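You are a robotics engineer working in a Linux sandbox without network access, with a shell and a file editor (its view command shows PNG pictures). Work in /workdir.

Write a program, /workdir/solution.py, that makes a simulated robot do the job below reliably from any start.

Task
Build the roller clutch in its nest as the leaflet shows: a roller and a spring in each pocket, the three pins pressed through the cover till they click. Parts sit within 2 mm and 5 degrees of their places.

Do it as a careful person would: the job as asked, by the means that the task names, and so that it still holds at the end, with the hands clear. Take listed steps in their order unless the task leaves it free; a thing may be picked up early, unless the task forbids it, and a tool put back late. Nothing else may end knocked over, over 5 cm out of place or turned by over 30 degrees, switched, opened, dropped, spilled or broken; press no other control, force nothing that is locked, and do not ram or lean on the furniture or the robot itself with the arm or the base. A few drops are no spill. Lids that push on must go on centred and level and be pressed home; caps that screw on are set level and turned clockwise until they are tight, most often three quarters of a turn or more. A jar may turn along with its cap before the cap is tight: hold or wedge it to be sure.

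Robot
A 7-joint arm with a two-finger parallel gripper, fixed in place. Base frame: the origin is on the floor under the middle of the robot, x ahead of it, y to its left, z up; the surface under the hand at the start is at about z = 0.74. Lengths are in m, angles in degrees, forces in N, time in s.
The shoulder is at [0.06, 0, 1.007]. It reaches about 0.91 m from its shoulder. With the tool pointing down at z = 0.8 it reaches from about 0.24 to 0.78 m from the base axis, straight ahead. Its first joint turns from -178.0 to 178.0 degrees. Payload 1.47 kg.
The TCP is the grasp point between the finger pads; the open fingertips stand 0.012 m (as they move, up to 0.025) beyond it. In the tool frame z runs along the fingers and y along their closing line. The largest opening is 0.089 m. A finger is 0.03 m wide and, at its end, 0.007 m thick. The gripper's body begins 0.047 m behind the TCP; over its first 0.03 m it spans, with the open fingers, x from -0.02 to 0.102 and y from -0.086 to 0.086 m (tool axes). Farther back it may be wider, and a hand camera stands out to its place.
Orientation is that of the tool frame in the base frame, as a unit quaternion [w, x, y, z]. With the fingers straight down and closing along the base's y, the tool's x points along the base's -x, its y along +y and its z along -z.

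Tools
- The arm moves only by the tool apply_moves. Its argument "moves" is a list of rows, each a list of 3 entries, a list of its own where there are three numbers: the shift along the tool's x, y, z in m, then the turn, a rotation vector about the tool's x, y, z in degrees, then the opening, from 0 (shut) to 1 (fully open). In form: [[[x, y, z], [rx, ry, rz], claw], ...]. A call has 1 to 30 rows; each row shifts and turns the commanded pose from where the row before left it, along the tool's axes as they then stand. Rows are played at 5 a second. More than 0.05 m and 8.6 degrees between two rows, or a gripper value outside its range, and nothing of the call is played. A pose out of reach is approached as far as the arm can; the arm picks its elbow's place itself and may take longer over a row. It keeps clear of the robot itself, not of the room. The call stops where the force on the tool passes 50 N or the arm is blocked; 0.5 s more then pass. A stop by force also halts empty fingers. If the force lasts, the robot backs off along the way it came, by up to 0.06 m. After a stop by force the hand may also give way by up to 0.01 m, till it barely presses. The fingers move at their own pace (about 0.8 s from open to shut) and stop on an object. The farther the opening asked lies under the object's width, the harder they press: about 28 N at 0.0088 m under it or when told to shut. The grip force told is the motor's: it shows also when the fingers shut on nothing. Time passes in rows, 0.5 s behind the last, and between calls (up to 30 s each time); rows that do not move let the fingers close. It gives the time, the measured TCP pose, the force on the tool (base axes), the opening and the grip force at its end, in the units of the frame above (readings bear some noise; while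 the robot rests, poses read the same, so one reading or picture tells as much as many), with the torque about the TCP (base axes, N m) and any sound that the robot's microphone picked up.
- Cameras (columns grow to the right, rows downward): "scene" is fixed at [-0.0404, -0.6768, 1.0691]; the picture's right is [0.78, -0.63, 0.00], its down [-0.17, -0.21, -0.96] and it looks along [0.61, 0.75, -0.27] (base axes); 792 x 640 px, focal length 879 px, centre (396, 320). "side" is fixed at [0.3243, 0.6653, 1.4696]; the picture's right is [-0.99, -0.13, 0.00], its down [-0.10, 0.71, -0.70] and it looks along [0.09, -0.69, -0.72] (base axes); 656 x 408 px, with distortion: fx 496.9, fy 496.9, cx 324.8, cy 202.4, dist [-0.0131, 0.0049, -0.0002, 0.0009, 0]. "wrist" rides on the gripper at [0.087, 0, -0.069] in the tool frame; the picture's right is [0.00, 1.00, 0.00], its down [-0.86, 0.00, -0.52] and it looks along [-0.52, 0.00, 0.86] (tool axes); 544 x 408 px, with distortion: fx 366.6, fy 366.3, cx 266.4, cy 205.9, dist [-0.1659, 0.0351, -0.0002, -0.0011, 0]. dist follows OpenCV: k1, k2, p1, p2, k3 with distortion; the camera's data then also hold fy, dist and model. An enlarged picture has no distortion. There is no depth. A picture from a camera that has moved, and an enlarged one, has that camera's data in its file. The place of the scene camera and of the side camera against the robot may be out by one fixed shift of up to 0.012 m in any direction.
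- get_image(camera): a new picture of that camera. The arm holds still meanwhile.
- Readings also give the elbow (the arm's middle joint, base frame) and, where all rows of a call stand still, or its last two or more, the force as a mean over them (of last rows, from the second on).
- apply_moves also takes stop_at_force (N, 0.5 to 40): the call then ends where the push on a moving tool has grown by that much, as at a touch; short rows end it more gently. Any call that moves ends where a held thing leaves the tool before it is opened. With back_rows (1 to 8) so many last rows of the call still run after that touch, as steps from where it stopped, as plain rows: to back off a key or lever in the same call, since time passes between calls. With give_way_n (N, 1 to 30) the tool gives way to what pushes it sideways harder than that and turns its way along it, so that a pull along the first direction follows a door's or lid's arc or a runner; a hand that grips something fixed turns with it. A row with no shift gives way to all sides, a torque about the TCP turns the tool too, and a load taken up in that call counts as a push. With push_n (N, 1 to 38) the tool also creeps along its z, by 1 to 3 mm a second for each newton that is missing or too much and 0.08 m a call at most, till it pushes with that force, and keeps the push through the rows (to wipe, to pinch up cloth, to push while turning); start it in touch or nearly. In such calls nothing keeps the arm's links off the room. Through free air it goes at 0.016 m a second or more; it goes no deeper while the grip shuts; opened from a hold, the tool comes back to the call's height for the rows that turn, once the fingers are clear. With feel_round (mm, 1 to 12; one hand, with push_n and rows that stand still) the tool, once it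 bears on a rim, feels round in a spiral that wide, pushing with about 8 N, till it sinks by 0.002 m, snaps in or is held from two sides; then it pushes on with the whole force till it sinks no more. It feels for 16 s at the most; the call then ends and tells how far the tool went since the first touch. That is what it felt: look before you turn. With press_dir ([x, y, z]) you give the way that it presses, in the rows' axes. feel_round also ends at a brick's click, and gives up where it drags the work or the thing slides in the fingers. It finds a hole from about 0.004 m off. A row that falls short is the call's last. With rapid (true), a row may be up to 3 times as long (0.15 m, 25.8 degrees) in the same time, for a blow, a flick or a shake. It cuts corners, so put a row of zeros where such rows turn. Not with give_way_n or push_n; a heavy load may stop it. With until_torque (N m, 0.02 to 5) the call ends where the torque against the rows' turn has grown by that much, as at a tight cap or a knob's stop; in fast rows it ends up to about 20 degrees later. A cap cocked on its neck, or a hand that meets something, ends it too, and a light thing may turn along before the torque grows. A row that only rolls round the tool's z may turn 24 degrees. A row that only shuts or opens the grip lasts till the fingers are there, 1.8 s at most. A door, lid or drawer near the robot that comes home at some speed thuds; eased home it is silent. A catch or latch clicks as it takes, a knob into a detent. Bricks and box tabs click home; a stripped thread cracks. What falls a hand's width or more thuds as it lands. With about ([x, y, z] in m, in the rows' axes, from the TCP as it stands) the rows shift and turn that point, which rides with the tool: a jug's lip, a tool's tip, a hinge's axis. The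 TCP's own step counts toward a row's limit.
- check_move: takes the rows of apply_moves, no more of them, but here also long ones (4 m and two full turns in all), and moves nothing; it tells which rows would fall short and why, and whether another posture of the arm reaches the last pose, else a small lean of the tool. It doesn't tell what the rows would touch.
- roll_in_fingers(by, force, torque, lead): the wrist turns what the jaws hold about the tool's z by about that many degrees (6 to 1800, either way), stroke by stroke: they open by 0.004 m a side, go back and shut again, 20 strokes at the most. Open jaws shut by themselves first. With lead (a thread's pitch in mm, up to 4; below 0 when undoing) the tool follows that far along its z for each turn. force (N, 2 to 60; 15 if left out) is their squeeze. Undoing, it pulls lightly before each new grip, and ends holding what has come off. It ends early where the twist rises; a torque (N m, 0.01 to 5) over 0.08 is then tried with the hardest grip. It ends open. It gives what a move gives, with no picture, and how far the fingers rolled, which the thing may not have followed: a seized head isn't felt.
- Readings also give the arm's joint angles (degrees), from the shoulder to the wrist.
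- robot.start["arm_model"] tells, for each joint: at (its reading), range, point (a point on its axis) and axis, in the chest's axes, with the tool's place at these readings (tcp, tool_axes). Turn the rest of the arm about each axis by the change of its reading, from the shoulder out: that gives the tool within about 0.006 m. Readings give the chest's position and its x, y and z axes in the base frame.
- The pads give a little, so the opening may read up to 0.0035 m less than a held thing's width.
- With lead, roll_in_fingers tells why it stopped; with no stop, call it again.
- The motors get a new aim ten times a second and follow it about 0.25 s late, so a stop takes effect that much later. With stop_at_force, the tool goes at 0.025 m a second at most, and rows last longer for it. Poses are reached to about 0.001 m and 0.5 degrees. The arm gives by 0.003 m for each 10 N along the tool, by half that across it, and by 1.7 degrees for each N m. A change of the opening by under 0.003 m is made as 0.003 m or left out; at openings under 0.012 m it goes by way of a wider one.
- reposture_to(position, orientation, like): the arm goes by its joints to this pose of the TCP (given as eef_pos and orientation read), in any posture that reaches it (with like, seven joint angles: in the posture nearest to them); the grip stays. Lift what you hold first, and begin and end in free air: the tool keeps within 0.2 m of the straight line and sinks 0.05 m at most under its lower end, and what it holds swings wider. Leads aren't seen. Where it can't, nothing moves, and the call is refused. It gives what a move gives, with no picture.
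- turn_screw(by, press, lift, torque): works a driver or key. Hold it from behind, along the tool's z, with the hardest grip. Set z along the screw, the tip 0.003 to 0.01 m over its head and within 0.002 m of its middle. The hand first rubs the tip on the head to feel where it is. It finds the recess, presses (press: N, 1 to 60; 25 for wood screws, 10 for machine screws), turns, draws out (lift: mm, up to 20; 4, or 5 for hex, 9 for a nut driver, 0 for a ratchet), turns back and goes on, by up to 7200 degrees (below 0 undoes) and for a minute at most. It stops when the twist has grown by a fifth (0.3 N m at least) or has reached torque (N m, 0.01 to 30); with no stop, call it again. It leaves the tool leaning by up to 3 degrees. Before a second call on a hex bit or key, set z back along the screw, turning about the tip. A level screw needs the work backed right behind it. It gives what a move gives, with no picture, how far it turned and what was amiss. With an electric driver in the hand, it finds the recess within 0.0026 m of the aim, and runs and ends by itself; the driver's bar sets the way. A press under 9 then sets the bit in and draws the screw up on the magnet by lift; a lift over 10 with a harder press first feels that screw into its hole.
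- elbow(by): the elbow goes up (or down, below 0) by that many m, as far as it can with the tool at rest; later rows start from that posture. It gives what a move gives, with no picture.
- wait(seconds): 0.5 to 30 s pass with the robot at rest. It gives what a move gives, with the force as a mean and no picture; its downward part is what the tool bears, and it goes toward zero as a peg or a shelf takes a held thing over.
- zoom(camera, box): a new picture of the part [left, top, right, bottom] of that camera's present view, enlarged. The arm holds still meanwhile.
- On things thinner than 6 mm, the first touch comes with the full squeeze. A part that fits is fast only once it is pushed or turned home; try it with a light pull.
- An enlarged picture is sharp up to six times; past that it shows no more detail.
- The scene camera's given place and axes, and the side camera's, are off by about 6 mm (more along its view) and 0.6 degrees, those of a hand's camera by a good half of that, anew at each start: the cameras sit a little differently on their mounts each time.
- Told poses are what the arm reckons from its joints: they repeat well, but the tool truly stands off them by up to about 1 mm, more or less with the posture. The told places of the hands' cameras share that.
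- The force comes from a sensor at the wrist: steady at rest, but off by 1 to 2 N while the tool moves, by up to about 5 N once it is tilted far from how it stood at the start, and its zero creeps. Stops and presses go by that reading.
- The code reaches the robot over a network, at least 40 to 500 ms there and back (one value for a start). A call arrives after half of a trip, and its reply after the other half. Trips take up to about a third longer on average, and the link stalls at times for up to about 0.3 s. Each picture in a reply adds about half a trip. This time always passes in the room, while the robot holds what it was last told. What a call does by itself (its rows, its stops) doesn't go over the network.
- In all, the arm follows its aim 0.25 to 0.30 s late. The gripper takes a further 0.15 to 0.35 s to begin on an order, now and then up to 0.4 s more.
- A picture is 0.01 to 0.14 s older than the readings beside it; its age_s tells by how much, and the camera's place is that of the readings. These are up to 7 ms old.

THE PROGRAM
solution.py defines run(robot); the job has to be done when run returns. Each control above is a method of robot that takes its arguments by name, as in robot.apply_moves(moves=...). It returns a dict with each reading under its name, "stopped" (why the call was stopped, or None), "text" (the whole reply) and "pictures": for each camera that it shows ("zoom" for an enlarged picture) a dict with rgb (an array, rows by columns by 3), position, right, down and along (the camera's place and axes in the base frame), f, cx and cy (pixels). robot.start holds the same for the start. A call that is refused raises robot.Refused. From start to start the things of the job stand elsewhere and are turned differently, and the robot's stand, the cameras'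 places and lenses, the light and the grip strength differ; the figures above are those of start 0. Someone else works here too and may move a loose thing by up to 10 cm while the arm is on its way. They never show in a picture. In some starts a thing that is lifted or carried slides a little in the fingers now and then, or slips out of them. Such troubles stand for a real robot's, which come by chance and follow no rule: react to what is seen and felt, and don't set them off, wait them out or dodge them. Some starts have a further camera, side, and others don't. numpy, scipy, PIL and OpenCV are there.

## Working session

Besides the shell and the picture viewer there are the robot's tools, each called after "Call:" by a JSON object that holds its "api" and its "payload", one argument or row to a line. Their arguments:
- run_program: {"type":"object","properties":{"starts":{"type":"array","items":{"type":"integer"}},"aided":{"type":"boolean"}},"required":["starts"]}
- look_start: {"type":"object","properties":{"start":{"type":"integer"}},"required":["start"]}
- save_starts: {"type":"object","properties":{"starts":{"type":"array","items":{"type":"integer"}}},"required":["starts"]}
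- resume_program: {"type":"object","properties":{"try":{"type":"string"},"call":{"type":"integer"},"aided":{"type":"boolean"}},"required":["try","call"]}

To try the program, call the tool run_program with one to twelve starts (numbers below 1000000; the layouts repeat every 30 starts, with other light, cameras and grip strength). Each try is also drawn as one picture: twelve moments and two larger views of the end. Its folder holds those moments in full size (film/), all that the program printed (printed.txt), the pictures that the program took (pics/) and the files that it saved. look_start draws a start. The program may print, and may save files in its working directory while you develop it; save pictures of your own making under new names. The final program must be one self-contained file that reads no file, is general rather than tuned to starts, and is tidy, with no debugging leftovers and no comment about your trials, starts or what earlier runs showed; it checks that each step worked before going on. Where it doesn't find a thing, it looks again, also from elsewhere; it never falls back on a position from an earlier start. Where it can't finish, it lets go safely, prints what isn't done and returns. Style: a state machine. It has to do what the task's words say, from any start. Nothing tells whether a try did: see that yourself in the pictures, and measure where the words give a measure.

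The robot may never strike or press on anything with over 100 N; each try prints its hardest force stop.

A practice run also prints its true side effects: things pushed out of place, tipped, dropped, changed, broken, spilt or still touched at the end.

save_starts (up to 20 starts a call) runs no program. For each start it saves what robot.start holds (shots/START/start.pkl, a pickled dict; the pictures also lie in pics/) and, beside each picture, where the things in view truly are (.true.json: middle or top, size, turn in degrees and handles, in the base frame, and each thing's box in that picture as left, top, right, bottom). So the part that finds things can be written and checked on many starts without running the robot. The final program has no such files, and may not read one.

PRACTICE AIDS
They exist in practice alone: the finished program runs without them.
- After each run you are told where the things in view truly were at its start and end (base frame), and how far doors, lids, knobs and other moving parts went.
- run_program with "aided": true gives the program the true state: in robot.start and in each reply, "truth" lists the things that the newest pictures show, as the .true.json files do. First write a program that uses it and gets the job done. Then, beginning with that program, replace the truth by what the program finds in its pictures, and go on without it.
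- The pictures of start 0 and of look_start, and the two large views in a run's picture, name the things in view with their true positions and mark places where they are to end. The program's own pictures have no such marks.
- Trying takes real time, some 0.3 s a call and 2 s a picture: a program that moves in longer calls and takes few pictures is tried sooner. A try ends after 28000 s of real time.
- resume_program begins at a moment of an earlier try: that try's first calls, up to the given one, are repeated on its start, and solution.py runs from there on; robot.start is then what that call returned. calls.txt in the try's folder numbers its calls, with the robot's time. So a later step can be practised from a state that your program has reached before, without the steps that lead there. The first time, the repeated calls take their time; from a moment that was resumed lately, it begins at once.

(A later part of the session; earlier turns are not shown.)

View /workdir/pics/pre39.png

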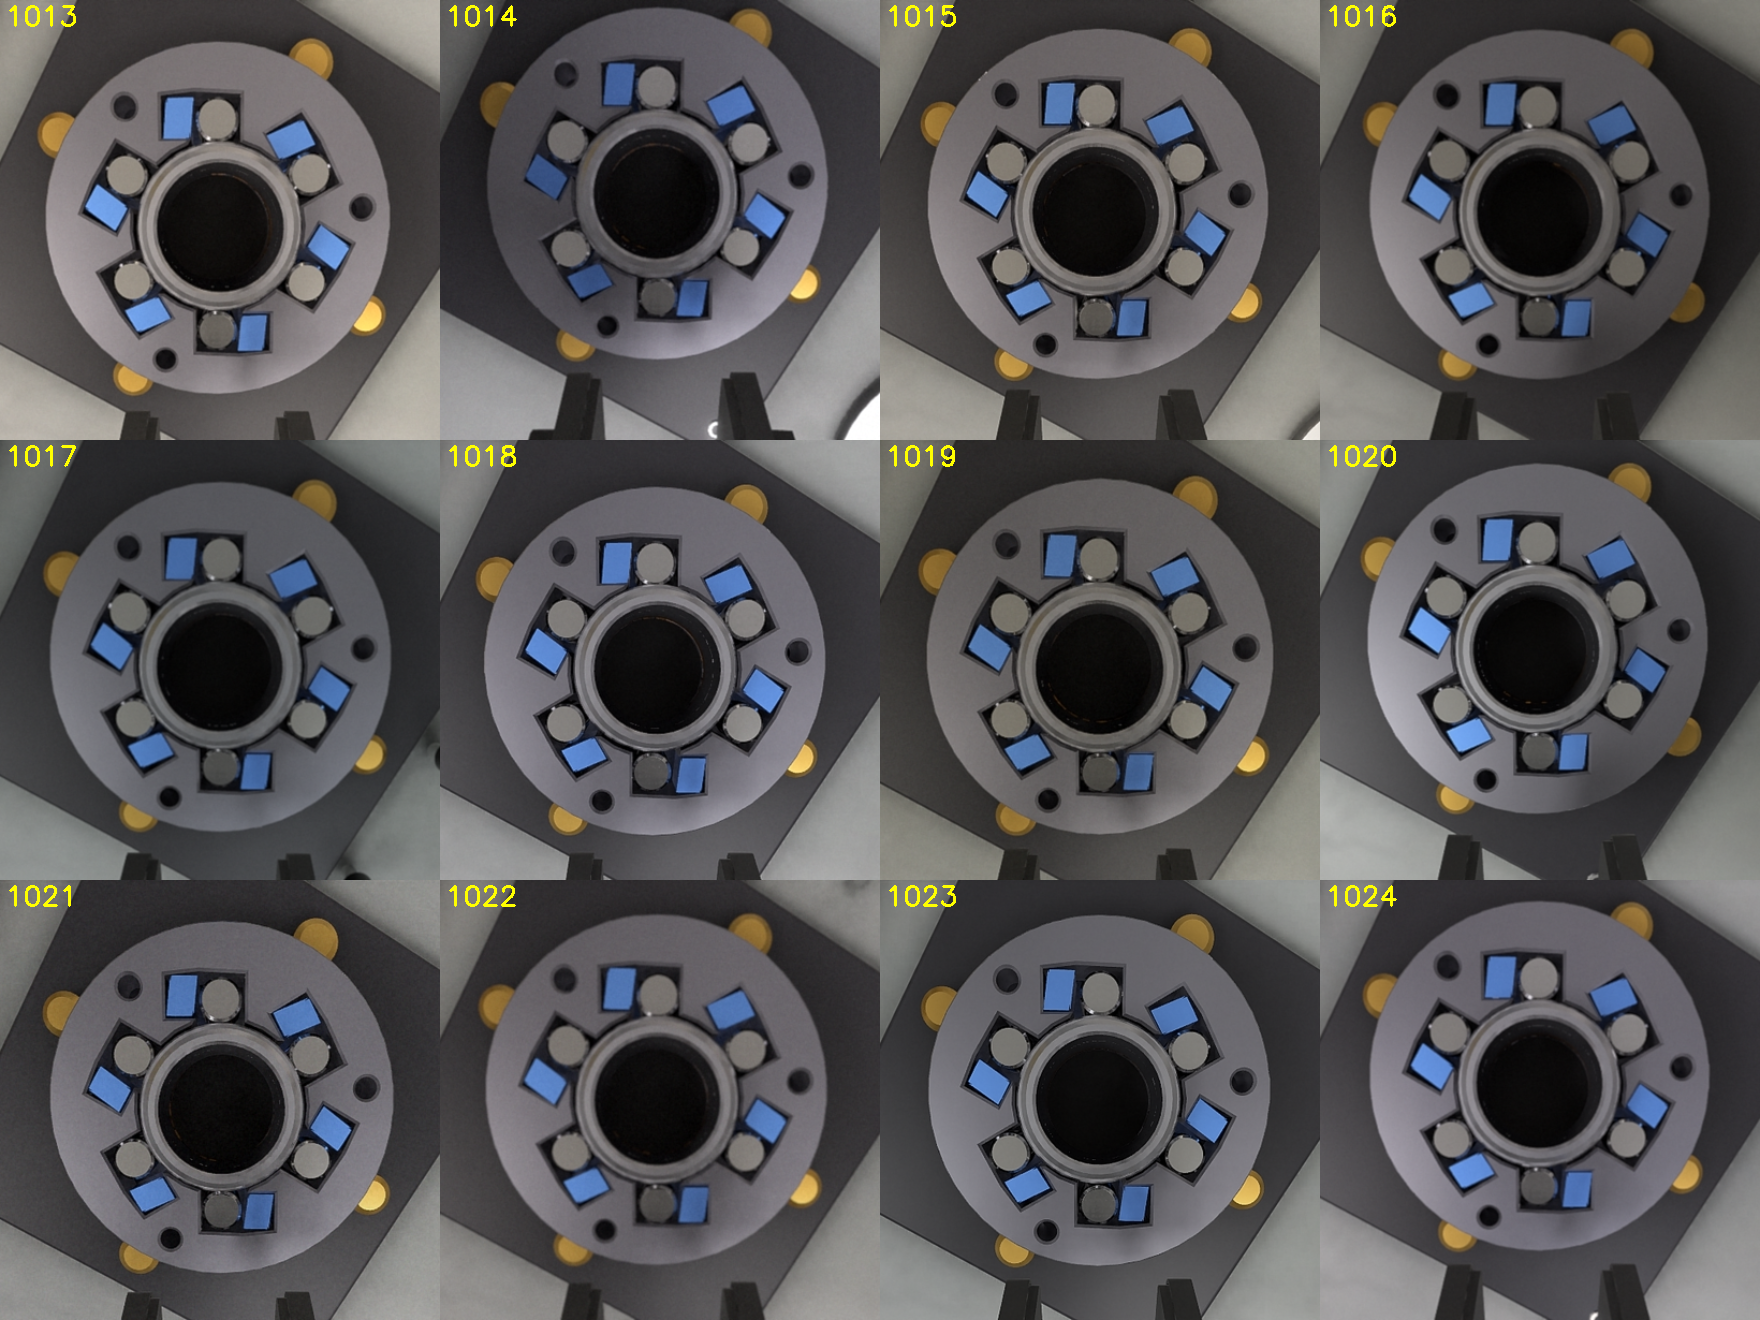

